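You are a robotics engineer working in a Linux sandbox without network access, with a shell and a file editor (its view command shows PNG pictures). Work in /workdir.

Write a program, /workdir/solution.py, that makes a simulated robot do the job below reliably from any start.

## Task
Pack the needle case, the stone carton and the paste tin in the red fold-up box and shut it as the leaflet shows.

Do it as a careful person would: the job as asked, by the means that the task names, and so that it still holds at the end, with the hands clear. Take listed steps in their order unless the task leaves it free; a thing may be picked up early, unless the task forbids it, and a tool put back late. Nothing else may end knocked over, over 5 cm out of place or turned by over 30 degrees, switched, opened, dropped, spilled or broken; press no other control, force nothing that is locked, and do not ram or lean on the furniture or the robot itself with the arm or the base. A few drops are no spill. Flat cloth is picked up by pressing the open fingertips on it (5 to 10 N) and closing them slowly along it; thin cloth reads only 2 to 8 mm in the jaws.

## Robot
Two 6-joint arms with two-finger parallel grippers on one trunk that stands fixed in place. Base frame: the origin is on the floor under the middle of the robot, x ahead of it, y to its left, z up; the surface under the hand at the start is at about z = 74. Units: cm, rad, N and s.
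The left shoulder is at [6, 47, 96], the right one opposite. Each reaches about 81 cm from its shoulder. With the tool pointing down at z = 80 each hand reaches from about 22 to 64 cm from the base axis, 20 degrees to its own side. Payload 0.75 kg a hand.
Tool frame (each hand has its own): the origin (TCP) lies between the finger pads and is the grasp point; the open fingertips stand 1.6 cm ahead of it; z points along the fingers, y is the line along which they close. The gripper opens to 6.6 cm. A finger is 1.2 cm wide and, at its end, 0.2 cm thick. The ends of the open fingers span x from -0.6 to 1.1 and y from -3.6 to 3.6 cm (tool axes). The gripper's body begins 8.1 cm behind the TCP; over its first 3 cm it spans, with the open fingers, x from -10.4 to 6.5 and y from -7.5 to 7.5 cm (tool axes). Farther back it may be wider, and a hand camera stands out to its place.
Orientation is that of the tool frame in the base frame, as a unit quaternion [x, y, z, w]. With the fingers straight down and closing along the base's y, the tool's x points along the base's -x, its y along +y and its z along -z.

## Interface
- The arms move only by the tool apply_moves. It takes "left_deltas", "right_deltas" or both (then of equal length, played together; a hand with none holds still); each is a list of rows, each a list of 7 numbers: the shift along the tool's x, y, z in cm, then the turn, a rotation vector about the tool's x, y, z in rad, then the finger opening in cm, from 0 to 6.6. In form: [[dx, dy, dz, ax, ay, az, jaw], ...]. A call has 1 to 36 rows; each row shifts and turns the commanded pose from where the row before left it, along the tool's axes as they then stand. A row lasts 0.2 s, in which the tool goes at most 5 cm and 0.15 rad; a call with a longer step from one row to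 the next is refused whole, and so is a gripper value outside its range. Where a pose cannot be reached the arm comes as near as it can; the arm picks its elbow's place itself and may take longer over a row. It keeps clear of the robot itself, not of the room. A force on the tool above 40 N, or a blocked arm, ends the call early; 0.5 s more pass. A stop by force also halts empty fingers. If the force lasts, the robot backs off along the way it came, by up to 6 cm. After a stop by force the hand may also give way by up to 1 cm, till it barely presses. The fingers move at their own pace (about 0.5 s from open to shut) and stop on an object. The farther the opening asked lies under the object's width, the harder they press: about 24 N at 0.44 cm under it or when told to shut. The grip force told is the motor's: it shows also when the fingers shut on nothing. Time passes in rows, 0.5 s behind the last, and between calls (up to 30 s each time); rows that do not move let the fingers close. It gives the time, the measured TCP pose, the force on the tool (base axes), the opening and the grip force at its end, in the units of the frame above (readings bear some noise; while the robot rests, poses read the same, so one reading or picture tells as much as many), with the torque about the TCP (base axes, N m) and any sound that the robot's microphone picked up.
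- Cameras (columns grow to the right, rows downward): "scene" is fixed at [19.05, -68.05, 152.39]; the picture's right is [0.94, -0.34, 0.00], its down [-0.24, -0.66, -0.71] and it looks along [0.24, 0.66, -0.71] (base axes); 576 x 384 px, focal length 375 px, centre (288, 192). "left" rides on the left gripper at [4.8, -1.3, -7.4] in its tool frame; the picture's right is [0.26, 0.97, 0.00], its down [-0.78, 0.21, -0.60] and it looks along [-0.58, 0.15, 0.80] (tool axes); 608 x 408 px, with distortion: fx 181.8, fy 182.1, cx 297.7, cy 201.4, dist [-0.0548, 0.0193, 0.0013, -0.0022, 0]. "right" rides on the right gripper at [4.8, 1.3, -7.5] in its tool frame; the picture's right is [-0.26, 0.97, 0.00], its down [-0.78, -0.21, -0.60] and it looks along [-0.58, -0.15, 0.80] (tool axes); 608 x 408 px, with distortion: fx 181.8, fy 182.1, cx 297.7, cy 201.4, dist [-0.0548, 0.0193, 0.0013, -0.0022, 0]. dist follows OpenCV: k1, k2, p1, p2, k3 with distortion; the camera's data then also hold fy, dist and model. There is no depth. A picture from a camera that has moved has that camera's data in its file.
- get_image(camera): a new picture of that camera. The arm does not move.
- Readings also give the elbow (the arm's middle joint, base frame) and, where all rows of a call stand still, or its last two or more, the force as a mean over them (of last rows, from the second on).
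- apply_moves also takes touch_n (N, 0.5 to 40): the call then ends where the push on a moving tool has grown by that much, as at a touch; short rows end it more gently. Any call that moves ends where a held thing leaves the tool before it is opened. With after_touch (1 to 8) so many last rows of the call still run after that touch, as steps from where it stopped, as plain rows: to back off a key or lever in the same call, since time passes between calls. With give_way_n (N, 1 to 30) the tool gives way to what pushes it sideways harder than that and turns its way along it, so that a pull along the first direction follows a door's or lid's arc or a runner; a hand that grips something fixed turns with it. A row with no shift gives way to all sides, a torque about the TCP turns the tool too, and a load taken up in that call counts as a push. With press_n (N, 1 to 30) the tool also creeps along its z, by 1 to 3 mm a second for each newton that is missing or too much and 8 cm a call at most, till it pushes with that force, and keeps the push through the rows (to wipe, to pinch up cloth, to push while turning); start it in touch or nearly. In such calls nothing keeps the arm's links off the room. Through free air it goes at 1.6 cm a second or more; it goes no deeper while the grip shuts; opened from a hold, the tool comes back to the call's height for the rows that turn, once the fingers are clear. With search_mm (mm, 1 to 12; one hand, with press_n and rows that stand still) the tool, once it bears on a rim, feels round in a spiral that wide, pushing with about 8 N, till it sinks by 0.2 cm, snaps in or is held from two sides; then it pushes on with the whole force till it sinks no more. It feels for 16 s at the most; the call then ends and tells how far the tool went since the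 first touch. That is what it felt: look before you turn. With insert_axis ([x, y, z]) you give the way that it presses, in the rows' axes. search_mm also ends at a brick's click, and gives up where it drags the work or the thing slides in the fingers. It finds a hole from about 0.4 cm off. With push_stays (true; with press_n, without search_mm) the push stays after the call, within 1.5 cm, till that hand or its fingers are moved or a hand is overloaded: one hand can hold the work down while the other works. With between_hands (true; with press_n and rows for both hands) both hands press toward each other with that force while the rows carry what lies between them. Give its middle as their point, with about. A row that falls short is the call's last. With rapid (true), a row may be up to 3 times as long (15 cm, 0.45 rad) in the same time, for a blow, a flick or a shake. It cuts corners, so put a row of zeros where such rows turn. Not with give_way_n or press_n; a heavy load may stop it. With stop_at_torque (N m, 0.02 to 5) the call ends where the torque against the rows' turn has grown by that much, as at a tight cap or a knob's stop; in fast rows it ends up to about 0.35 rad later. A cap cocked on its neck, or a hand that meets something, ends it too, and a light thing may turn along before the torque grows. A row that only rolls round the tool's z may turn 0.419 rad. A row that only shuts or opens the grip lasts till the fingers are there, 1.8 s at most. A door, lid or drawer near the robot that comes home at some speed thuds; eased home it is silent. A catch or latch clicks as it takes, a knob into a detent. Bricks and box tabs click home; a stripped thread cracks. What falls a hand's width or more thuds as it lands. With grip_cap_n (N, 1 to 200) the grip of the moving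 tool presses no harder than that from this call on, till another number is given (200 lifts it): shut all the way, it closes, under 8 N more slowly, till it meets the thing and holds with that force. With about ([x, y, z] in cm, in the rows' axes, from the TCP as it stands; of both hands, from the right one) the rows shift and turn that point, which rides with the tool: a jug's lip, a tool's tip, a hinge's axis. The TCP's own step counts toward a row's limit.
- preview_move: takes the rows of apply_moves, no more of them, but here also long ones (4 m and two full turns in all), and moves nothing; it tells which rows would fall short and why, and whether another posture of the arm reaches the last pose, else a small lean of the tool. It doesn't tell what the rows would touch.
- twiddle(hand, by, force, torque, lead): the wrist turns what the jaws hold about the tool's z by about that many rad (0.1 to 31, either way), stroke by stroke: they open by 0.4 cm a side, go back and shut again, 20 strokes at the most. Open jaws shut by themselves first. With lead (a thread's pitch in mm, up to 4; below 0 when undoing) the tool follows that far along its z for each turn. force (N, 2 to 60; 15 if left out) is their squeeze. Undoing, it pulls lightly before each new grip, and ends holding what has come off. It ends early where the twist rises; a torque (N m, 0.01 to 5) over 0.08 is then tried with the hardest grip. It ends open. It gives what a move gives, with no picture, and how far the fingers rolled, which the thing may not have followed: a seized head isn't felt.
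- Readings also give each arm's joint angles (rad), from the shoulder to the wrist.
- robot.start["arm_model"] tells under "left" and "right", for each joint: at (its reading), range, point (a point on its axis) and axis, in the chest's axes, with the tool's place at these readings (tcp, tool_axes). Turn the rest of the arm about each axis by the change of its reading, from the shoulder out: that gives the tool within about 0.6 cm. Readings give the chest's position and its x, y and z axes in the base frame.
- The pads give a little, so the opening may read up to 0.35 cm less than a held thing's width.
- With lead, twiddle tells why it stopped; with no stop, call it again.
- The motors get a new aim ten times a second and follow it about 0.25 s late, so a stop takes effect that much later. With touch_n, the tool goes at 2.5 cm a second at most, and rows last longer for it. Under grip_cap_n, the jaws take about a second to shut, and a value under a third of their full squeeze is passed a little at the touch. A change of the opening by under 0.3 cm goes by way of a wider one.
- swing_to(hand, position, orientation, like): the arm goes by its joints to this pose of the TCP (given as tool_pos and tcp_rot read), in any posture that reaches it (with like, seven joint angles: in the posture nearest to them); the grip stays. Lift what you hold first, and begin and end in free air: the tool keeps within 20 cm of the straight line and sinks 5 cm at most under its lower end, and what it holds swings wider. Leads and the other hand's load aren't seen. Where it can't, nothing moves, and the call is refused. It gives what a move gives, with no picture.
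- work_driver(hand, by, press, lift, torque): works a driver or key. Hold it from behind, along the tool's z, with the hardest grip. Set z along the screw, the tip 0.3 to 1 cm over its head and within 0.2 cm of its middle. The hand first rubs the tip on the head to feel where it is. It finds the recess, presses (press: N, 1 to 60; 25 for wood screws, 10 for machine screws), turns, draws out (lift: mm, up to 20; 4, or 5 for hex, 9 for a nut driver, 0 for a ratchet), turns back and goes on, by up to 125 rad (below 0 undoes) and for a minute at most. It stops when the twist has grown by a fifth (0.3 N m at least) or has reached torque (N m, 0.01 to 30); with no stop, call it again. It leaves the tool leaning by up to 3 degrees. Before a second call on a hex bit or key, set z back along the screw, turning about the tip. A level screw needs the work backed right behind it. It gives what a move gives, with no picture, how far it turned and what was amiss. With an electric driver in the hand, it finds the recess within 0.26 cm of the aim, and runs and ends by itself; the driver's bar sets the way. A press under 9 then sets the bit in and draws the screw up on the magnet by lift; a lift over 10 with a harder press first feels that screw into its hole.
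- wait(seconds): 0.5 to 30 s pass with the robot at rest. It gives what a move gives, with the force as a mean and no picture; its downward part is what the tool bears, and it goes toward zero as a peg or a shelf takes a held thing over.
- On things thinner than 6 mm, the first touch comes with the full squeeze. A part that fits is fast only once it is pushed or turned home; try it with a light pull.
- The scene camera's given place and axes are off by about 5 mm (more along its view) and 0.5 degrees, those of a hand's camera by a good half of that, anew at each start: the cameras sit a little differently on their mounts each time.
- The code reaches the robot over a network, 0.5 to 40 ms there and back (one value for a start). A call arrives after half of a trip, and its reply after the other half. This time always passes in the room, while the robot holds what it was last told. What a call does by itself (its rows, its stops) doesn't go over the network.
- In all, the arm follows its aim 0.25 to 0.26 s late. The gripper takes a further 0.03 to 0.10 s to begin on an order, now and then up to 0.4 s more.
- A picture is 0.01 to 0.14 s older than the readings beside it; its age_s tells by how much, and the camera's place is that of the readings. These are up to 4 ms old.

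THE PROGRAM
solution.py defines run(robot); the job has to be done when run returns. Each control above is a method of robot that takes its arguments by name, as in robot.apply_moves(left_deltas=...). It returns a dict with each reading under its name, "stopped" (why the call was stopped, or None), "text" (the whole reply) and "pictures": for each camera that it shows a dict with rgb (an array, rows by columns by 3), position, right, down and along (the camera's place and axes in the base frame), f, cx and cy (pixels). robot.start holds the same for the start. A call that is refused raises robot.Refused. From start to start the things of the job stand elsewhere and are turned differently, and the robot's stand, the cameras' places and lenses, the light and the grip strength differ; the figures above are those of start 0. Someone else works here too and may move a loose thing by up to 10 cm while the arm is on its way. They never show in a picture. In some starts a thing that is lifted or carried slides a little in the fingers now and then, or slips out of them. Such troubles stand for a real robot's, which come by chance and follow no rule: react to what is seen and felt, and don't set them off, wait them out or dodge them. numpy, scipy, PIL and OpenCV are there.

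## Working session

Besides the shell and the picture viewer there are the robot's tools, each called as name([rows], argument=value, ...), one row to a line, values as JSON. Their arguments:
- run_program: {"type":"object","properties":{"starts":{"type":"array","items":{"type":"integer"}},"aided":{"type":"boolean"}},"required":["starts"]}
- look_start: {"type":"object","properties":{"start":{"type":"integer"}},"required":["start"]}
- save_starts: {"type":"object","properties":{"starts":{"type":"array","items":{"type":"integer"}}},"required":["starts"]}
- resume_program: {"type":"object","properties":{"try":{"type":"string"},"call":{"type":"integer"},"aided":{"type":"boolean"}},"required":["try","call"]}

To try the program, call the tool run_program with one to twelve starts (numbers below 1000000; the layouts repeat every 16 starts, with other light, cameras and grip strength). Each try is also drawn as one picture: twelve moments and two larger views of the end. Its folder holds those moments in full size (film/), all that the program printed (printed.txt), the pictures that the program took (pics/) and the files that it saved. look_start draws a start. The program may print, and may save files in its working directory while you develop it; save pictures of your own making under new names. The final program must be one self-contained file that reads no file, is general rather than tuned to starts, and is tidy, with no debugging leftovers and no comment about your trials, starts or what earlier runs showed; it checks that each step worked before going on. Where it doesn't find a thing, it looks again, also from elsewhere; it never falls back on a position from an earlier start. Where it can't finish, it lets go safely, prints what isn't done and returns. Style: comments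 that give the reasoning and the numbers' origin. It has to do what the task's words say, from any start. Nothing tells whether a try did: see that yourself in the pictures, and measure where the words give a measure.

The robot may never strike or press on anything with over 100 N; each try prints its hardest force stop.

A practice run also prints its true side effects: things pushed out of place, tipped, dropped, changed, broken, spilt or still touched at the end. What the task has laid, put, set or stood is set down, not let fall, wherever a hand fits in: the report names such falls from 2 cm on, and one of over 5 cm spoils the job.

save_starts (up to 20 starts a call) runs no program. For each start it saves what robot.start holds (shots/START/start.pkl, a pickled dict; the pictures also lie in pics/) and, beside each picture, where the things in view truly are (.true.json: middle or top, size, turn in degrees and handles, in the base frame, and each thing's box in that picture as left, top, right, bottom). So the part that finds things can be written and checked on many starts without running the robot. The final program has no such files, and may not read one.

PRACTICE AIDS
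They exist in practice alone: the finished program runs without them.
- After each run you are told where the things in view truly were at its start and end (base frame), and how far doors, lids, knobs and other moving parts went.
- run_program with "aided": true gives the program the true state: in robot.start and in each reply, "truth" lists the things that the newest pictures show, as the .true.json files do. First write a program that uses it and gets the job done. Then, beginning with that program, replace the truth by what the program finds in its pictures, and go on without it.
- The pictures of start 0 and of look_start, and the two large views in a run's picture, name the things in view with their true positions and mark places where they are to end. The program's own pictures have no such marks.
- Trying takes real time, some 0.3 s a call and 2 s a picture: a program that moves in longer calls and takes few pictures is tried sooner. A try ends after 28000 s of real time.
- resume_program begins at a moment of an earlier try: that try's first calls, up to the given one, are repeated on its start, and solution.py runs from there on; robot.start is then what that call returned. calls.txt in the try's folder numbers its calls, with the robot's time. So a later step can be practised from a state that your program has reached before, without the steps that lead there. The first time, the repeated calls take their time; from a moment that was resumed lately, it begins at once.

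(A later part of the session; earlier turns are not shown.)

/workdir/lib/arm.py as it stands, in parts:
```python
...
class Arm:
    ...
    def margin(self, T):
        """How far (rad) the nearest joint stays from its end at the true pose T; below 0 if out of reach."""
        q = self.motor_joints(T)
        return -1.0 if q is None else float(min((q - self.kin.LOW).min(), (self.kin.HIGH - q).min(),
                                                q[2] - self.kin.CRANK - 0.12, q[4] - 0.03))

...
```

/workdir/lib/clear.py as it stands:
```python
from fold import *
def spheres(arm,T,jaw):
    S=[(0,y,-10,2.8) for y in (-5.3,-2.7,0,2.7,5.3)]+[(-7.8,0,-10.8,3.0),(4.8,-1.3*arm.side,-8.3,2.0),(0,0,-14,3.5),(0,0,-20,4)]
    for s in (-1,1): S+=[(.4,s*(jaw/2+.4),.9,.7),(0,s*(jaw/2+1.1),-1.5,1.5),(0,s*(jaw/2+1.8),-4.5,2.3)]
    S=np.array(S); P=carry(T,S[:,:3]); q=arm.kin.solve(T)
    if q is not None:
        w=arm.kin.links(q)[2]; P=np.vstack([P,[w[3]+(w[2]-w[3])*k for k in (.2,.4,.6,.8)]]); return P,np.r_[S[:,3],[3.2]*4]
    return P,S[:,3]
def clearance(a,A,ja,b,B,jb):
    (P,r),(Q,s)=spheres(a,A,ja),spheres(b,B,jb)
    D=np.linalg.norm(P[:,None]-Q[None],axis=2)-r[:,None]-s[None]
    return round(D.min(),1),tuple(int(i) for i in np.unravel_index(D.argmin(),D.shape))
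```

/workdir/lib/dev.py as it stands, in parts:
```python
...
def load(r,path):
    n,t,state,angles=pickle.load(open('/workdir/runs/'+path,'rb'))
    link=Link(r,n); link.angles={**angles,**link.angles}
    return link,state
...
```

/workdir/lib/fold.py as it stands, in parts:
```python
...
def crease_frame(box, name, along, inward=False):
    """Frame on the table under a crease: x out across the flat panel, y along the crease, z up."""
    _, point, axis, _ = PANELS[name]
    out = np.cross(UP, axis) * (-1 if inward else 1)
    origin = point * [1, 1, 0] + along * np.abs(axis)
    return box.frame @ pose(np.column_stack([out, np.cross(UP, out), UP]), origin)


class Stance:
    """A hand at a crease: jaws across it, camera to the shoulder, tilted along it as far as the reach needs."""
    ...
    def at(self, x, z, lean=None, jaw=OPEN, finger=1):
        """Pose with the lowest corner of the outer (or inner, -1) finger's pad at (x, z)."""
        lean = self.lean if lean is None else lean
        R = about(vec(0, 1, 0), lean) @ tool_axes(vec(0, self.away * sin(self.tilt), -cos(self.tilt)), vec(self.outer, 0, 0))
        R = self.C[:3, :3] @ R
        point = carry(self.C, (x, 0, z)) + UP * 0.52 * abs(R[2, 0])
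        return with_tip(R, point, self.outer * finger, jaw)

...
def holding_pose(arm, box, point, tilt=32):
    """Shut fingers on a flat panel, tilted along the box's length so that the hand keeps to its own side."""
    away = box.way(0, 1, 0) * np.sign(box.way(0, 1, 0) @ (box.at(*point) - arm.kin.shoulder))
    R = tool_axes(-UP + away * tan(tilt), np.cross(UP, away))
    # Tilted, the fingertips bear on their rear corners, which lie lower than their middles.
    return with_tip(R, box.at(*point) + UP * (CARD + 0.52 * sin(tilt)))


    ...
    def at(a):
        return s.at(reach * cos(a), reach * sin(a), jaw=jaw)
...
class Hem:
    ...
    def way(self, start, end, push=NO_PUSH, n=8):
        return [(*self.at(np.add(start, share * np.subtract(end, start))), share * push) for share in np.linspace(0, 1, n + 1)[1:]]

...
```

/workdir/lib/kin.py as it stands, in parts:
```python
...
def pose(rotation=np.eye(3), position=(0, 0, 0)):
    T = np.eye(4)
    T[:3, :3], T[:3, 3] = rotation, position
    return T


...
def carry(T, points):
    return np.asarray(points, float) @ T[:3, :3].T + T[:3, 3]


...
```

resume_program(try="040_start9", call=278, aided=true)

```text
start 9: the program ran to its end; ended at 627 s after 21 calls; force stops 0; side effects: sampler is still touched; picture: runs/042_start9/film.png
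truly, at the start (base frame, cm): needle case middle [55.4, 38.8, 74.9], turned 116.0 degrees; red fold-up box inside top [44.0, 9.5, 74.3], turned -180.0 degrees; stone carton middle [51.8, -41.3, 75.0], turned 166.0 degrees; paste tin middle [37.2, 41.7, 75.0], turned -68.0 degrees; red fold-up box middle [44.0, 9.6, 74.1], turned -180.0 degrees; red fold-up box inner wall middle [44.0, 26.1, 74.1], turned to 0.0 degrees (shut 90.0, open 0.0); red fold-up box wall top middle [44.0, 23.5, 74.1], turned to -0.0 degrees (shut 90.0, open 0.0); red fold-up box right back ear middle [32.5, -1.4, 74.1], turned to 0.0 degrees (shut 90.0, open 0.0); red fold-up box right lid wing middle [33.5, -12.3, 74.1], turned to 0.0 degrees (shut 90.0, open 0.0); red fold-up box front wall middle [44.0, 20.7, 74.1], turned to -0.0 degrees (shut 90.0, open 0.0); red fold-up box right front ear middle [32.4, 20.9, 74.1], turned to -0.0 degrees (shut 90.0, open 0.0); red fold-up box left front ear middle [55.5, 20.9, 74.1], turned to -0.0 degrees (shut 90.0, open 0.0); red fold-up box right side middle [32.4, 9.6, 74.1], turned to 0.0 degrees (shut 90.0, open 0.0); red fold-up box lid middle [44.0, -12.0, 74.1], turned to 0.0 degrees (shut 90.0, open 0.0); red fold-up box back wall middle [44.0, -1.4, 74.1], turned to -0.0 degrees (shut 90.0, open 0.0); red fold-up box lid flap middle [44.1, -22.1, 74.1], turned to 0.0 degrees (shut 90.0, open 0.0)
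truly, at the end (base frame, cm): needle case middle [55.4, 38.8, 74.9], turned 116.0 degrees; red fold-up box inside top [37.4, 8.0, 74.3], turned -179.0 degrees; stone carton middle [51.8, -41.3, 75.0], turned 166.0 degrees; paste tin middle [37.2, 41.7, 75.0], turned -68.0 degrees; red fold-up box middle [37.4, 8.1, 74.1], turned -179.0 degrees; red fold-up box inner wall middle [37.2, 17.7, 79.6], turned to 71.6 degrees (shut 90.0, open 0.0); red fold-up box wall top middle [37.2, 19.8, 78.3], turned to 32.3 degrees (shut 90.0, open 0.0); red fold-up box front wall middle [37.2, 18.3, 76.1], turned to 51.8 degrees (shut 90.0, open 0.0); red fold-up box back wall middle [37.6, -2.9, 74.1], turned to 0.2 degrees (shut 90.0, open 0.0); red fold-up box left back ear middle [44.3, 0.0, 76.8], turned to 91.0 degrees (shut 90.0, open 0.0); red fold-up box left front ear middle [43.7, 17.0, 76.9], turned to 82.5 degrees (shut 90.0, open 0.0); red fold-up box right back ear middle [30.9, -0.3, 76.8], turned to 89.3 degrees (shut 90.0, open 0.0); red fold-up box right front ear middle [30.7, 16.7, 76.8], turned to 83.1 degrees (shut 90.0, open 0.0); red fold-up box left side middle [46.8, 8.3, 76.5], turned to 83.7 degrees (shut 90.0, open 0.0); red fold-up box right side middle [28.0, 8.0, 76.6], turned to 84.6 degrees (shut 90.0, open 0.0); red fold-up box lid middle [37.8, -13.5, 74.2], turned to -0.2 degrees (shut 90.0, open 0.0)
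truly, parts that move: red fold-up box inner wall turns from 90 (shut) to 0 (open) degrees: 0 at the start, 0 to 122.2 on the way, 71.6 at the end; red fold-up box wall top turns from 90 (shut) to 0 (open) degrees: -0 at the start, -0 to 59.9 on the way, 32.3 at the end; red fold-up box right back ear turns from 90 (shut) to 0 (open) degrees: 0 at the start, 0 to 89.4 on the way, 89.3 at the end; red fold-up box right lid wing turns from 90 (shut) to 0 (open) degrees: 0 at the start, 0 to 0 on the way, 0 at the end; red fold-up box front wall turns from 90 (shut) to 0 (open) degrees: -0 at the start, -0 to 90.8 on the way, 51.8 at the end; red fold-up box right front ear turns from 90 (shut) to 0 (open) degrees: -0 at the start, -0 to 91.8 on the way, 83.1 at the end; red fold-up box left front ear turns from 90 (shut) to 0 (open) degrees: -0 at the start, -0 to 91.8 on the way, 82.5 at the end; red fold-up box right side turns from 90 (shut) to 0 (open) degrees: 0 at the start, 0 to 87.9 on the way, 84.6 at the end
   up [ 0.29 -0.06  4.11] 6.6 [ 1.99 -0.29  4.2 ]
  TRUE up #282 t=603 [37.4, 8.2, 74.1] -178.0 tilt 0 {'back ear+': 89.3, 'back ear-': 91.0, 'front': 88.0, 'front ear+': 89.2, 'front ear-': 89.2, 'inner': 54.6, 'side+': 80.4, 'side-': 80.5, 'top': 12.0, 'wing+': '(97.6)', 'wing-': 101.6}
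   over [0.15 0.1  4.08] 3.56 [ 6.98  5.88 22.5 ]
  TRUE over #284 t=606 [37.4, 8.2, 74.1] -178.0 tilt 0 {'front': 90.8, 'front ear+': 91.8, 'front ear-': 91.8, 'inner': 96.3, 'side+': 81.3, 'top': 17.8}
   0 [0.29 0.16 3.41] 2.9 [-3.76 -1.7  14.27]
  TRUE 0 #286 t=610 [37.4, 8.2, 74.1] -178.0 tilt 0 {'front': 89.2, 'front ear+': 89.5, 'front ear-': 89.5, 'inner': 110.9, 'side+': 83.9, 'side-': 83.9, 'top': 23.0}
   1 [0.28 0.15 2.65] 2.21 [-0.96  0.53 19.76]
  TRUE 1 #288 t=612 [37.4, 8.2, 74.1] -178.0 tilt 0 {'inner': 116.2, 'side+': 86.1, 'side-': 86.1, 'top': 36.9}
   [289 t=614.1] ['stopped in row 6 (left hand): the held thing left the tool; the commanded pose is now the measured one']
STOP stopped in row 6 (left hand): the held thing left the tool; the commanded pose is now the measured one
   [291 t=617.4] ['stopped in row 6 (left hand): the held thing left the tool; the commanded pose is now the measured one']
STOP stopped in row 6 (left hand): the held thing left the tool; the commanded pose is now the measured one
   2 [0.44 0.65 1.35] 1.45 [-5.34 -2.85 -0.6 ]
  TRUE 2 #294 t=620 [37.3, 8.3, 74.1] -178.0 tilt 0 {'front': 90.5, 'inner': 122.2, 'side+': 87.6, 'side-': 87.6, 'top': 50.2}
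   3 [0.24 0.61 1.25] 0.82 [ 1.62  6.22 33.43]
  TRUE 3 #296 t=623 [37.2, 8.3, 74.1] -178.0 tilt 0 {'inner': 119.5, 'top': 59.9}
   home [0.18 0.4  1.24] 0.82 [ 5.4   8.51 -5.01]
  TRUE end #299 t=627 [37.4, 8.1, 74.1] -179.0 tilt 0 {'front': 51.8, 'front ear+': 83.1, 'front ear-': 82.5, 'inner': 71.6, 'side+': 84.6, 'side-': 83.7, 'top': 32.3}
CHECKPOINT front call 299 t 627.0
```

```bash
cd /workdir; cat > t2.py <<'E'
import sys; sys.path.insert(0,'lib')
from clear import *
import pickle
n,t,(robot,box),ang=pickle.load(open('runs/040_start9/ck_nudged.pkl','rb'))
L,R=robot.arms
for place in ((37.6,8.3,182),(39,4,180),(39,1,180)):
  box.place=vec(*place)
  for xl,tl in ((5.5,0),(5.5,15),(6.5,20)):
    for xr,tr in ((-2,52),(-4,52),(-6,45),(-4,60)):
        C=crease_frame(box,'front',xl); s=Stance(L,C,[(0,3)],tilts=(0,))
        s.away=np.sign(C[:3,1]@box.way(-1,0,0)); s.tilt=tl
        A=s.at(.2,1.3,0,1.05)
        Rr=holding_pose(R,box,(xr,-8,0),tr)[:3,:3]; B=pose(Rr,box.at(xr,-8.05,5.45)-Rr@vec(1.05,0,.6))
        print(place,xl,tl,xr,tr,round(L.margin(A),2),round(R.margin(B),2),clearance(L,A,1.05,R,B,0), carry(A,(-10.4,0,-8.1)))
E
python t2.py
```

```text
(37.6, 8.3, 182) 5.5 0 -2 52 0.69 0.04 (np.float64(-2.3), (0, 4)) [42.59 16.81 85.  ]
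(37.6, 8.3, 182) 5.5 0 -4 52 0.69 -0.06 (np.float64(-0.9), (0, 4)) [42.59 16.81 85.  ]
(37.6, 8.3, 182) 5.5 0 -6 45 0.69 -1.0 (np.float64(-0.1), (5, 14)) [42.59 16.81 85.  ]
(37.6, 8.3, 182) 5.5 0 -4 60 0.69 -0.0 (np.float64(-0.2), (0, 4)) [42.59 16.81 85.  ]
(37.6, 8.3, 182) 5.5 15 -2 52 0.51 0.04 (np.float64(-0.1), (0, 4)) [39.71 16.71 87.59]
(37.6, 8.3, 182) 5.5 15 -4 52 0.51 -0.06 (np.float64(1.3), (5, 5)) [39.71 16.71 87.59]
(37.6, 8.3, 182) 5.5 15 -6 45 0.51 -1.0 (np.float64(1.6), (5, 4)) [39.71 16.71 87.59]
(37.6, 8.3, 182) 5.5 15 -4 60 0.51 -0.0 (np.float64(2.2), (5, 5)) [39.71 16.71 87.59]
(37.6, 8.3, 182) 6.5 20 -2 52 0.49 0.04 (np.float64(1.2), (5, 5)) [37.62 16.64 88.28]
(37.6, 8.3, 182) 6.5 20 -4 52 0.49 -0.06 (np.float64(2.8), (5, 5)) [37.62 16.64 88.28]
(37.6, 8.3, 182) 6.5 20 -6 45 0.49 -1.0 (np.float64(2.5), (5, 4)) [37.62 16.64 88.28]
(37.6, 8.3, 182) 6.5 20 -4 60 0.49 -0.0 (np.float64(3.5), (5, 5)) [37.62 16.64 88.28]
(39, 4, 180) 5.5 0 -2 52 0.6 0.18 (np.float64(-2.3), (0, 4)) [44.28 12.33 85.  ]
(39, 4, 180) 5.5 0 -4 52 0.6 0.13 (np.float64(-0.9), (0, 4)) [44.28 12.33 85.  ]
(39, 4, 180) 5.5 0 -6 45 0.6 -0.01 (np.float64(-0.1), (5, 14)) [44.28 12.33 85.  ]
(39, 4, 180) 5.5 0 -4 60 0.6 0.14 (np.float64(-0.2), (0, 4)) [44.28 12.33 85.  ]
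(39, 4, 180) 5.5 15 -2 52 0.59 0.18 (np.float64(-0.1), (0, 4)) [41.4  12.33 87.59]
(39, 4, 180) 5.5 15 -4 52 0.59 0.13 (np.float64(1.3), (5, 5)) [41.4  12.33 87.59]
(39, 4, 180) 5.5 15 -6 45 0.59 -0.01 (np.float64(1.6), (5, 4)) [41.4  12.33 87.59]
(39, 4, 180) 5.5 15 -4 60 0.59 0.14 (np.float64(2.2), (5, 5)) [41.4  12.33 87.59]
(39, 4, 180) 6.5 20 -2 52 0.55 0.18 (np.float64(1.2), (5, 5)) [39.31 12.33 88.28]
(39, 4, 180) 6.5 20 -4 52 0.55 0.13 (np.float64(2.8), (5, 5)) [39.31 12.33 88.28]
(39, 4, 180) 6.5 20 -6 45 0.55 -0.01 (np.float64(2.5), (5, 4)) [39.31 12.33 88.28]
(39, 4, 180) 6.5 20 -4 60 0.55 0.14 (np.float64(3.5), (5, 5)) [39.31 12.33 88.28]
(39, 1, 180) 5.5 0 -2 52 0.54 0.27 (np.float64(-2.3), (0, 4)) [44.28  9.33 85.  ]
(39, 1, 180) 5.5 0 -4 52 0.54 0.22 (np.float64(-0.9), (0, 4)) [44.28  9.33 85.  ]
(39, 1, 180) 5.5 0 -6 45 0.54 0.14 (np.float64(-0.1), (5, 14)) [44.28  9.33 85.  ]
(39, 1, 180) 5.5 0 -4 60 0.54 0.22 (np.float64(-0.2), (0, 4)) [44.28  9.33 85.  ]
(39, 1, 180) 5.5 15 -2 52 0.61 0.27 (np.float64(-0.1), (0, 4)) [41.4   9.33 87.59]
(39, 1, 180) 5.5 15 -4 52 0.61 0.22 (np.float64(1.3), (5, 5)) [41.4   9.33 87.59]
(39, 1, 180) 5.5 15 -6 45 0.61 0.14 (np.float64(1.6), (5, 4)) [41.4   9.33 87.59]
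(39, 1, 180) 5.5 15 -4 60 0.61 0.22 (np.float64(2.2), (5, 5)) [41.4   9.33 87.59]
(39, 1, 180) 6.5 20 -2 52 0.62 0.27 (np.float64(1.2), (5, 5)) [39.31  9.33 88.28]
(39, 1, 180) 6.5 20 -4 52 0.62 0.22 (np.float64(2.8), (5, 5)) [39.31  9.33 88.28]
(39, 1, 180) 6.5 20 -6 45 0.62 0.14 (np.float64(2.5), (5, 4)) [39.31  9.33 88.28]
(39, 1, 180) 6.5 20 -4 60 0.62 0.22 (np.float64(3.5), (5, 5)) [39.31  9.33 88.28]
```

```bash
cd /workdir && ls . lib && wc -l lib/*.py && cat solution.py
```

```text
.:
an1.py
an2.py
an3.py
an4.py
an5.py
an6.py
an7.py
cal15.pkl
lib
mont.py
pics
rect.py
runs
shots
slack.py
solution.py
start0
t1.py
t2.py
tops.py
v

lib:
__pycache__
arm.py
calib.py
clear.py
dbg.py
dev.py
fold.py
fold_old.py
fold_v2.py
kin.py
vis.py
  173 lib/arm.py
  207 lib/calib.py
   12 lib/clear.py
   20 lib/dbg.py
   65 lib/dev.py
  318 lib/fold.py
  108 lib/fold_old.py
   98 lib/fold_v2.py
  120 lib/kin.py
  239 lib/vis.py
 1360 total
import sys; sys.path.insert(0,'/workdir/lib')
from fold import *
@dev.runner('040_start9/ck_nudged.pkl',4,.5)
def run(link,robot,box,L,R):
    roll_front(robot,L,box)
    dev.snap(robot,'end','left')
    dev.save(link,'front',(robot,box))
```

```bash
cd /workdir && cat lib/fold.py
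```

```text
from calib import *
import dev

NO_PUSH = np.zeros(3)
FLAP_LENGTH = {"side": 4.83, "inner": 4.65, "wing": 4.07, "flap": 3.85}


def raised(T, height):
    return pose(T[:3, :3], T[:3, 3] + UP * height)


def sin(degrees):
    return np.sin(np.radians(degrees))


def cos(degrees):
    return np.cos(np.radians(degrees))


def tan(degrees):
    return np.tan(np.radians(degrees))


def crease_frame(box, name, along, inward=False):
    """Frame on the table under a crease: x out across the flat panel, y along the crease, z up."""
    _, point, axis, _ = PANELS[name]
    out = np.cross(UP, axis) * (-1 if inward else 1)
    origin = point * [1, 1, 0] + along * np.abs(axis)
    return box.frame @ pose(np.column_stack([out, np.cross(UP, out), UP]), origin)


class Stance:
    """A hand at a crease: jaws across it, camera to the shoulder, tilted along it as far as the reach needs."""

    def __init__(self, arm, C, spots, lean=6, tilts=(0, 8, 16, 24, 32, 40)):
        self.arm, self.C = arm, C
        self.outer = 1 if np.cross(C[:3, 0], -UP) @ (arm.kin.shoulder - C[:3, 3]) > 0 else -1
        self.away = np.sign(C[:3, 1] @ (C[:3, 3] - arm.kin.shoulder))
        self.lean = lean
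        for self.tilt in tilts:
            if min(arm.margin(self.at(*spot)) for spot in spots) > 0.1:
                break

    def at(self, x, z, lean=None, jaw=OPEN, finger=1):
        """Pose with the lowest corner of the outer (or inner, -1) finger's pad at (x, z)."""
        lean = self.lean if lean is None else lean
        R = about(vec(0, 1, 0), lean) @ tool_axes(vec(0, self.away * sin(self.tilt), -cos(self.tilt)), vec(self.outer, 0, 0))
        R = self.C[:3, :3] @ R
        point = carry(self.C, (x, 0, z)) + UP * 0.52 * abs(R[2, 0])
        return with_tip(R, point, self.outer * finger, jaw)

    def tip(self, finger=1):
        T = inverse(self.C) @ self.arm.actual
        return carry(T, TIP + vec(0, self.outer * finger * self.arm.width / 2, 0)) - UP * 0.52 * abs(T[2, 0])


def engage(robot, s, x, z):
    """Bring the outer finger down beside an edge at x and shut the jaws till its pad bears on it."""
    arm, asked = s.arm, z + 0.9
    arm.jaw = OPEN
    robot.travel({arm: s.at(x + 0.8, 7)})
    robot.move(arm, s.at(x + 0.8, z + 2), s.at(x + 0.8, asked), speed=5); report(s, "low")
    for _ in range(5):
        miss = s.tip()[2] - z
        if miss < 0.05:
            break
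        asked -= max(0.8 * miss, 0.08)
        robot.move(arm, s.at(x + 0.8, asked), speed=2); report(s, "low")
    jaw = float(np.clip(OPEN - 2 * (s.tip()[0] - x + 0.3), 3.6, 5.6))
    robot.move(arm, *[(arm.goal, j) for j in np.linspace(OPEN, jaw, 4)[1:]]); report(s, "edge")
    return jaw


def holding_pose(arm, box, point, tilt=32):
    """Shut fingers on a flat panel, tilted along the box's length so that the hand keeps to its own side."""
    away = box.way(0, 1, 0) * np.sign(box.way(0, 1, 0) @ (box.at(*point) - arm.kin.shoulder))
    R = tool_axes(-UP + away * tan(tilt), np.cross(UP, away))
    # Tilted, the fingertips bear on their rear corners, which lie lower than their middles.
    return with_tip(R, box.at(*point) + UP * (CARD + 0.52 * sin(tilt)))


def press(robot, arm, T, force=14, against=NO_PUSH):
    robot.move(arm, raised(T, 1), speed=8)
    robot.move(arm, raised(T, 0.15), (raised(T, 0.15), arm.jaw, -UP * force),
               (raised(T, 0.15), arm.jaw, against - UP * force), speed=4)


def lift(robot, arm, height=7):
    robot.move(arm, (arm.goal, arm.jaw, NO_PUSH), raised(arm.goal, 0.7), raised(arm.goal, 1.5), raised(arm.goal, height))


def hold_down(robot, arm, box, point, force=20, against=NO_PUSH, height=8, **how):
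    T = holding_pose(arm, box, point, **how)
    arm.jaw = 0.0
    robot.travel({arm: raised(T, height)})
    press(robot, arm, T, force, against)


def report(stance, label):
    arm = stance.arm
    print("  ", label, stance.tip(), arm.width, stance.C[:3, :3].T @ arm.force)


def heave(robot, arm, C, reach, angle, push=(12, 12, 9), tilts=(16, 24, 32, 40), hold=3):
    """Lift a flat edge by friction and swing it about the line C."""
    out = C[:3, 0]
    s = Stance(arm, C, [(reach + 1, 0), (reach * cos(angle), reach * sin(angle))], tilts=tilts)
    print("tilt", s.tilt)
    jaw = engage(robot, s, reach, 0.1)

    def at(a):
        return s.at(reach * cos(a), reach * sin(a), jaw=jaw)
    robot.move(arm, (at(0), jaw, -4 * out - 6 * UP), (at(0), jaw, -push[0] * out - 3 * UP), speed=3); report(s, "down")
    arc = [(at(a), jaw, -np.interp(a, [0, 20, 45], push) * (out * cos(a) + UP * sin(a))
            + min(1.5, a / 8) * (UP * cos(a) - out * sin(a))) for a in np.linspace(0, angle, 13)]
    robot.move(arm, *arc, speed=6); report(s, "top")
    robot.note(robot.link.wait(seconds=hold))
    dev.snap(robot, "top", "scene")
    back = [(T, jaw, f * 0.5) for T, _, f in arc[-2:5:-1]]
    a = angle * 0.45
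    robot.move(arm, *back, (at(a), jaw, NO_PUSH), (at(a), OPEN), raised(at(a), 3), speed=8)


def sweep(robot, arm, C, length, first, final, push=9, hold=10, tilts=(30, 38), lean=6, strength=5, press=5):
    """Fold a panel that already stands `first` degrees off the table over to `final`."""
    out = C[:3, 0]
    s = Stance(arm, C, [(length + 1, 0), (0, length), (length * cos(final), 2)], lean, tilts)
    print("tilt", s.tilt)

    def corner(a):
        return length * cos(a) + 0.15 * sin(a), length * sin(a) + 0.15 * (1 - cos(a))
    x, z = corner(first)
    depth = min(z - 0.15, 1.2)
    arm.jaw = OPEN
    robot.travel({arm: s.at(x + 0.8, 7)})
    robot.move(arm, s.at(x + 0.8, 1.5))
    robot.move(arm, s.at(x + 0.7, z - depth), s.at(x, z - depth), (s.at(x, z - depth), OPEN, -0.6 * push * out), speed=3); report(s, "edge")
    way = []
    for a in np.linspace(first, final, 22)[1:]:
        d = np.interp(a, [45, 85], [depth, 1.2])
        x, z = corner(a)
        if a < 85:
            x, z = x - d * sin(s.lean), z - d
        else:
            x, z = x - d * cos(a), z - d * sin(a)
        tangent = UP * cos(a) - out * sin(a)
        force = strength * tangent - np.interp(a, [30, 70], [0.8 * push, 0]) * (out * cos(a) + UP * sin(a))
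        force *= np.interp(a, [first, first + 12, 120, 150], [0.7, 1, 1, press / strength])
        jaw = float(np.interp(a, [50, 100], [OPEN, 3.2]))
        way.append((s.at(x, z, jaw=jaw), jaw, force))
    robot.move(arm, *way, speed=5); report(s, "over")
    robot.note(robot.link.wait(seconds=hold))
    dev.snap(robot, "held", arm.name)
    robot.move(arm, *[(T, jaw, NO_PUSH) for T, jaw, _ in way[:9:-2]], (s.at(2.5, length + 2), OPEN), speed=8)


def fold_ear(robot, arm, box, name, final=142, radius=3.3, depth=1.5, hold=6):
    """Straddle an ear from above and twist it in."""
    s, end = (1 if name.endswith("+") else -1), (-1 if name.startswith("front") else 1)
    side = "side" + name[-1]

    def at(angle, tilt, sense, lean_side=None):
        T = box.frame @ panel_poses({side: 90, name: angle})[name]
        edge, inward = carry(T, (13.8 * s, end * (EAR_Y + radius), CARD / 2)), T[:3, 2]
        home = unit((arm.kin.shoulder - edge) * [1, 1, 0])
        home -= inward * max(home @ inward, -np.interp(angle, [40, 80], [0, 0.7]))
        R = tool_axes(-s * T[:3, 0] - home * tan(tilt), sense * inward)
        return with_tip(R, edge + R[:, 2] * depth)

    def room(tilt, sense):
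        poses = [at(a, tilt, sense) for a in np.linspace(0, final, 8)]
        rolls = [arm.kin.solve(T) for T in poses]
        if any(q is None for q in rolls) or np.abs(np.diff(rolls, axis=0)).max() > 1.5:
            return -1
        return min(arm.margin(T) for T in poses + [raised(poses[0], 4)])
    for tilt in (0, 8, 14, 20, 26):
        sense = max((1, -1), key=lambda sense: (min(room(tilt, sense), 0.12), at(70, tilt, sense)[:3, 0] @ box.way(0, end, 0) * -1))
        if room(tilt, sense) > 0.11:
            break
    print("tilt", tilt, sense, room(tilt, sense))
    arm.jaw = 3.0
    first = box.angles[name]
    robot.travel({arm: raised(at(first, tilt, sense), 4)})
    look(robot, box, [arm], {side: 5}); print(box.place, box.angles[side])
    T = at(first, tilt, sense)
    way = [(at(a, tilt, sense), 0.45 if a < 45 else 0.85) for a in np.linspace(first, final, 15)]
    robot.move(arm, T, (T, 0.45), T, *way, speed=7)
    robot.note(robot.link.wait(seconds=hold))
    dev.snap(robot, name, arm.name)
    box.angles[name] = rest = 0.56 * final
    T = at(rest, tilt, sense)
    robot.move(arm, *[at(a, tilt, sense) for a in np.linspace(final, rest, 6)], (T, 2.5), raised(T, 4))


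def squeeze_ear(robot, arm, box, name, shut=2.0, hold=8):
    """With one finger outside the side wall, push the ear on with the other and press it to the wall."""
    s, end = (1 if name.endswith("+") else -1), (-1 if name.startswith("front") else 1)
    side = "side" + name[-1]

    def at(y, jaw, clear=0.15, tilt=16):
        T = box.frame @ panel_poses({side: 90})[side]
        away = box.way(0, -end, 0)
        R = tool_axes(-s * T[:3, 0] + away * tan(tilt), np.cross(UP, away))
        return with_tip(R, carry(T, (11.5 * s, end * (EAR_Y + y), jaw / 2 - clear))), jaw
    arm.jaw = 5.3
    robot.travel({arm: raised(at(5, 5.3, 1.4)[0], 4.5)})
    robot.move(arm, at(5, 5.3, 1.4), at(-3, 5.3, 1.4), *[at(-3, jaw) for jaw in np.linspace(4.0, shut, 4)], speed=7)
    robot.note(robot.link.wait(seconds=hold))
    dev.snap(robot, name, arm.name)
    robot.move(arm, at(-3, 4.0), at(-3, 5.3, 1.4), at(1, 5.3, 1.4), raised(at(1, 5.3, 1.4)[0], 4.5))
    box.angles[name] = 92


class Hem:
    """The free end of a row of panels, as a hand at its edge sees it. A shape gives the row's crease angles."""

    def __init__(self, arm, box, row, length, depth=2.0):
        self.arm, self.row, self.length, self.depth = arm, row, length, depth
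        self.stance = Stance(arm, crease_frame(box, row[0], 0), [(5, 3)], tilts=(0,))
        self.local = inverse(self.stance.C) @ box.frame

    def at(self, shape, jaw=None, back=0.0):
        """The edge on the outer finger's pad. The hand lies no flatter than 45 degrees, or it would meet the table."""
        _, hinge, axis, _ = PANELS[self.row[-1]]
        T = self.local @ panel_poses(dict(zip(self.row, shape)))[self.row[-1]]
        x, _, z = carry(T, hinge * [1, 1, 0] + np.cross(UP, axis) * self.length)
        slope = max(45, sum(shape))
        if jaw is None:
            jaw = CARD + self.depth * tan(slope - sum(shape)) if slope > sum(shape) + 3 else 0.0
        x, z = x - self.depth * cos(slope), max(z - self.depth * sin(slope), 0.2)
        return self.stance.at(x + back, z, 90 - slope, max(jaw, CARD)), jaw

    def way(self, start, end, push=NO_PUSH, n=8):
        return [(*self.at(np.add(start, share * np.subtract(end, start))), share * push) for share in np.linspace(0, 1, n + 1)[1:]]

    def take(self, robot, shape):
        T, self.arm.jaw = self.at(shape, 3.2, 2.8)
        robot.travel({self.arm: raised(T, 6)})
        robot.move(self.arm, raised(T, 1), speed=6)
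        robot.move(self.arm, T, self.at(shape, 3.2), self.at(shape, 2.3), self.at(shape), speed=3)

    def release(self, robot, shape):
        T, _ = self.at(shape)
        robot.move(self.arm, (T, 0.0, NO_PUSH), (T, 3.5), T, T @ pose(position=(0, 0, -4)))


def roll_front(robot, arm, box):
    """Push the front wall up with the outer finger, bring the inner one down on the inner wall and squeeze."""
    C = crease_frame(box, "front", 0)
    s = Stance(arm, C, [(5, 1), (0, 3)], tilts=(0,))
    out, first = C[:3, 0], box.angles["front"]

    def wall(a, r):
        return r * cos(a) + 0.15 * sin(a), 0.15 + r * sin(a) - 0.15 * cos(a)
    x, z = wall(first, 4.9)
    arm.jaw = OPEN
    robot.travel({arm: s.at(x + 2.5, z + 7, 25)})
    robot.move(arm, s.at(x + 1.5, 0.8, 30), speed=6)
    way = []
    for a in np.linspace(first, 88, 12):
        lean = np.interp(a, [first, 88], [30, 60])
        x, z = wall(a, 4.9)
        if a + lean < 90:
            x, z = x - 1.2 * sin(lean), z - 1.2 * cos(lean)
        else:
            x, z = wall(a, 3.8)
        way.append((s.at(x, max(z, 0.5), lean), OPEN, 4 * (UP * cos(a) - out * sin(a))))
    robot.move(arm, *way, speed=5); report(s, "up"); dev.snap(robot, "up", arm.name)
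    way = [(s.at(0.25, z, lean, jaw), jaw, -3 * out - down * UP) for lean, jaw, z, down in (
        (56, 5.8, 4, 0), (52, 5.2, 4, 0), (47, 4.7, 4, 0), (42, 4.3, 4, 0), (33, 4.1, 4, 0), (25, 3.9, 3.9, 2), (12, 3.7, 3.6, 8), (3, 3.6, 3.4, 14))]
    robot.move(arm, *way, speed=4); report(s, "over"); dev.snap(robot, "over", arm.name)
    for i in range(12):
        z = max(s.tip()[2] - 0.2, 1.3)
        jaw = max(0.0, min(arm.width - 0.8, np.interp(z, [1.3, 2.6, 3.3], [0, 2, 3.0])))
        T = s.at(0.2, z, 0, arm.width)
        robot.move(arm, (T, jaw, -16 * UP), *[T] * 10, speed=4); report(s, i); dev.snap(robot, str(i), arm.name)
        if arm.width < 1.2:
            break
    robot.move(arm, (T, 0.0, NO_PUSH), T, T); report(s, "home")
    robot.move(arm, (T, 3.0), T, T, raised(T, 6))
    box.angles.update(front=90, top=90, inner=90)


def drag(robot, arm, box, place, point=(0, 0, 0), tilt=25):
    hold_down(robot, arm, box, point, 14, height=9, tilt=tilt)
    grasp = inverse(box.frame) @ arm.goal
    way = [lying(*(box.place + s * (place - box.place))) @ grasp for s in np.linspace(0.1, 1, 10)]
    pull = 5 * unit(way[-1][:3, 3] - arm.goal[:3, 3])
    robot.move(arm, *[(T, 0.0, pull - 14 * UP) for T in way], speed=5)
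    lift(robot, arm, 9)
    box.place = np.array(place, float)
    look(robot, box, [arm])


def form_front(robot, arm, holder, box):
    C = crease_frame(box, "front", 0); out = C[:3, 0]
    h = Hem(arm, box, ("front", "top", "inner"), 4.65)
    a = (0, box.angles["top"], box.angles["inner"])
    h.take(robot, a); report(h.stance, "taken")
    b = (3, 23, 23); c = (50, 18, 18); d = (22, 25, 25); e = (20, 30, 92); f = (26, 15, 55)
    robot.move(arm, *h.way(a, b), *h.way(b, c, 5 * (UP * cos(50) - out * sin(50))), speed=5)
    robot.link.wait(seconds=3); dev.snap(robot, "pulled", arm.name)
    robot.move(arm, *h.way(c, d), speed=5)
    lift(robot, holder, 9); robot.travel({holder: parked(holder)})
    robot.move(arm, *h.way(d, e), speed=7); robot.link.wait(seconds=8); dev.snap(robot, "curled", arm.name)
    robot.move(arm, *h.way(e, f), speed=7)
    h.release(robot, f)
    box.angles.update(zip(h.row, f))


def nudge_side(robot, arm, box, name, along, final=94):
    C = crease_frame(box, name, along)
    s = Stance(arm, C, [(3, 3.5), (0, 3.5)], 0, (0, 10, 20, 30))
    arm.jaw = 4.5
    robot.travel({arm: s.at(2.2, 8, jaw=4.5)})
    robot.move(arm, s.at(2.2, 3.6, jaw=4.5), s.at(0.15 + 3.6 * cos(final), 3.6, jaw=4.5), speed=6); report(s, "in")
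    dev.snap(robot, name, arm.name)
    robot.move(arm, s.at(2.2, 3.6, jaw=4.5), s.at(2.2, 8, jaw=4.5), speed=6)
```

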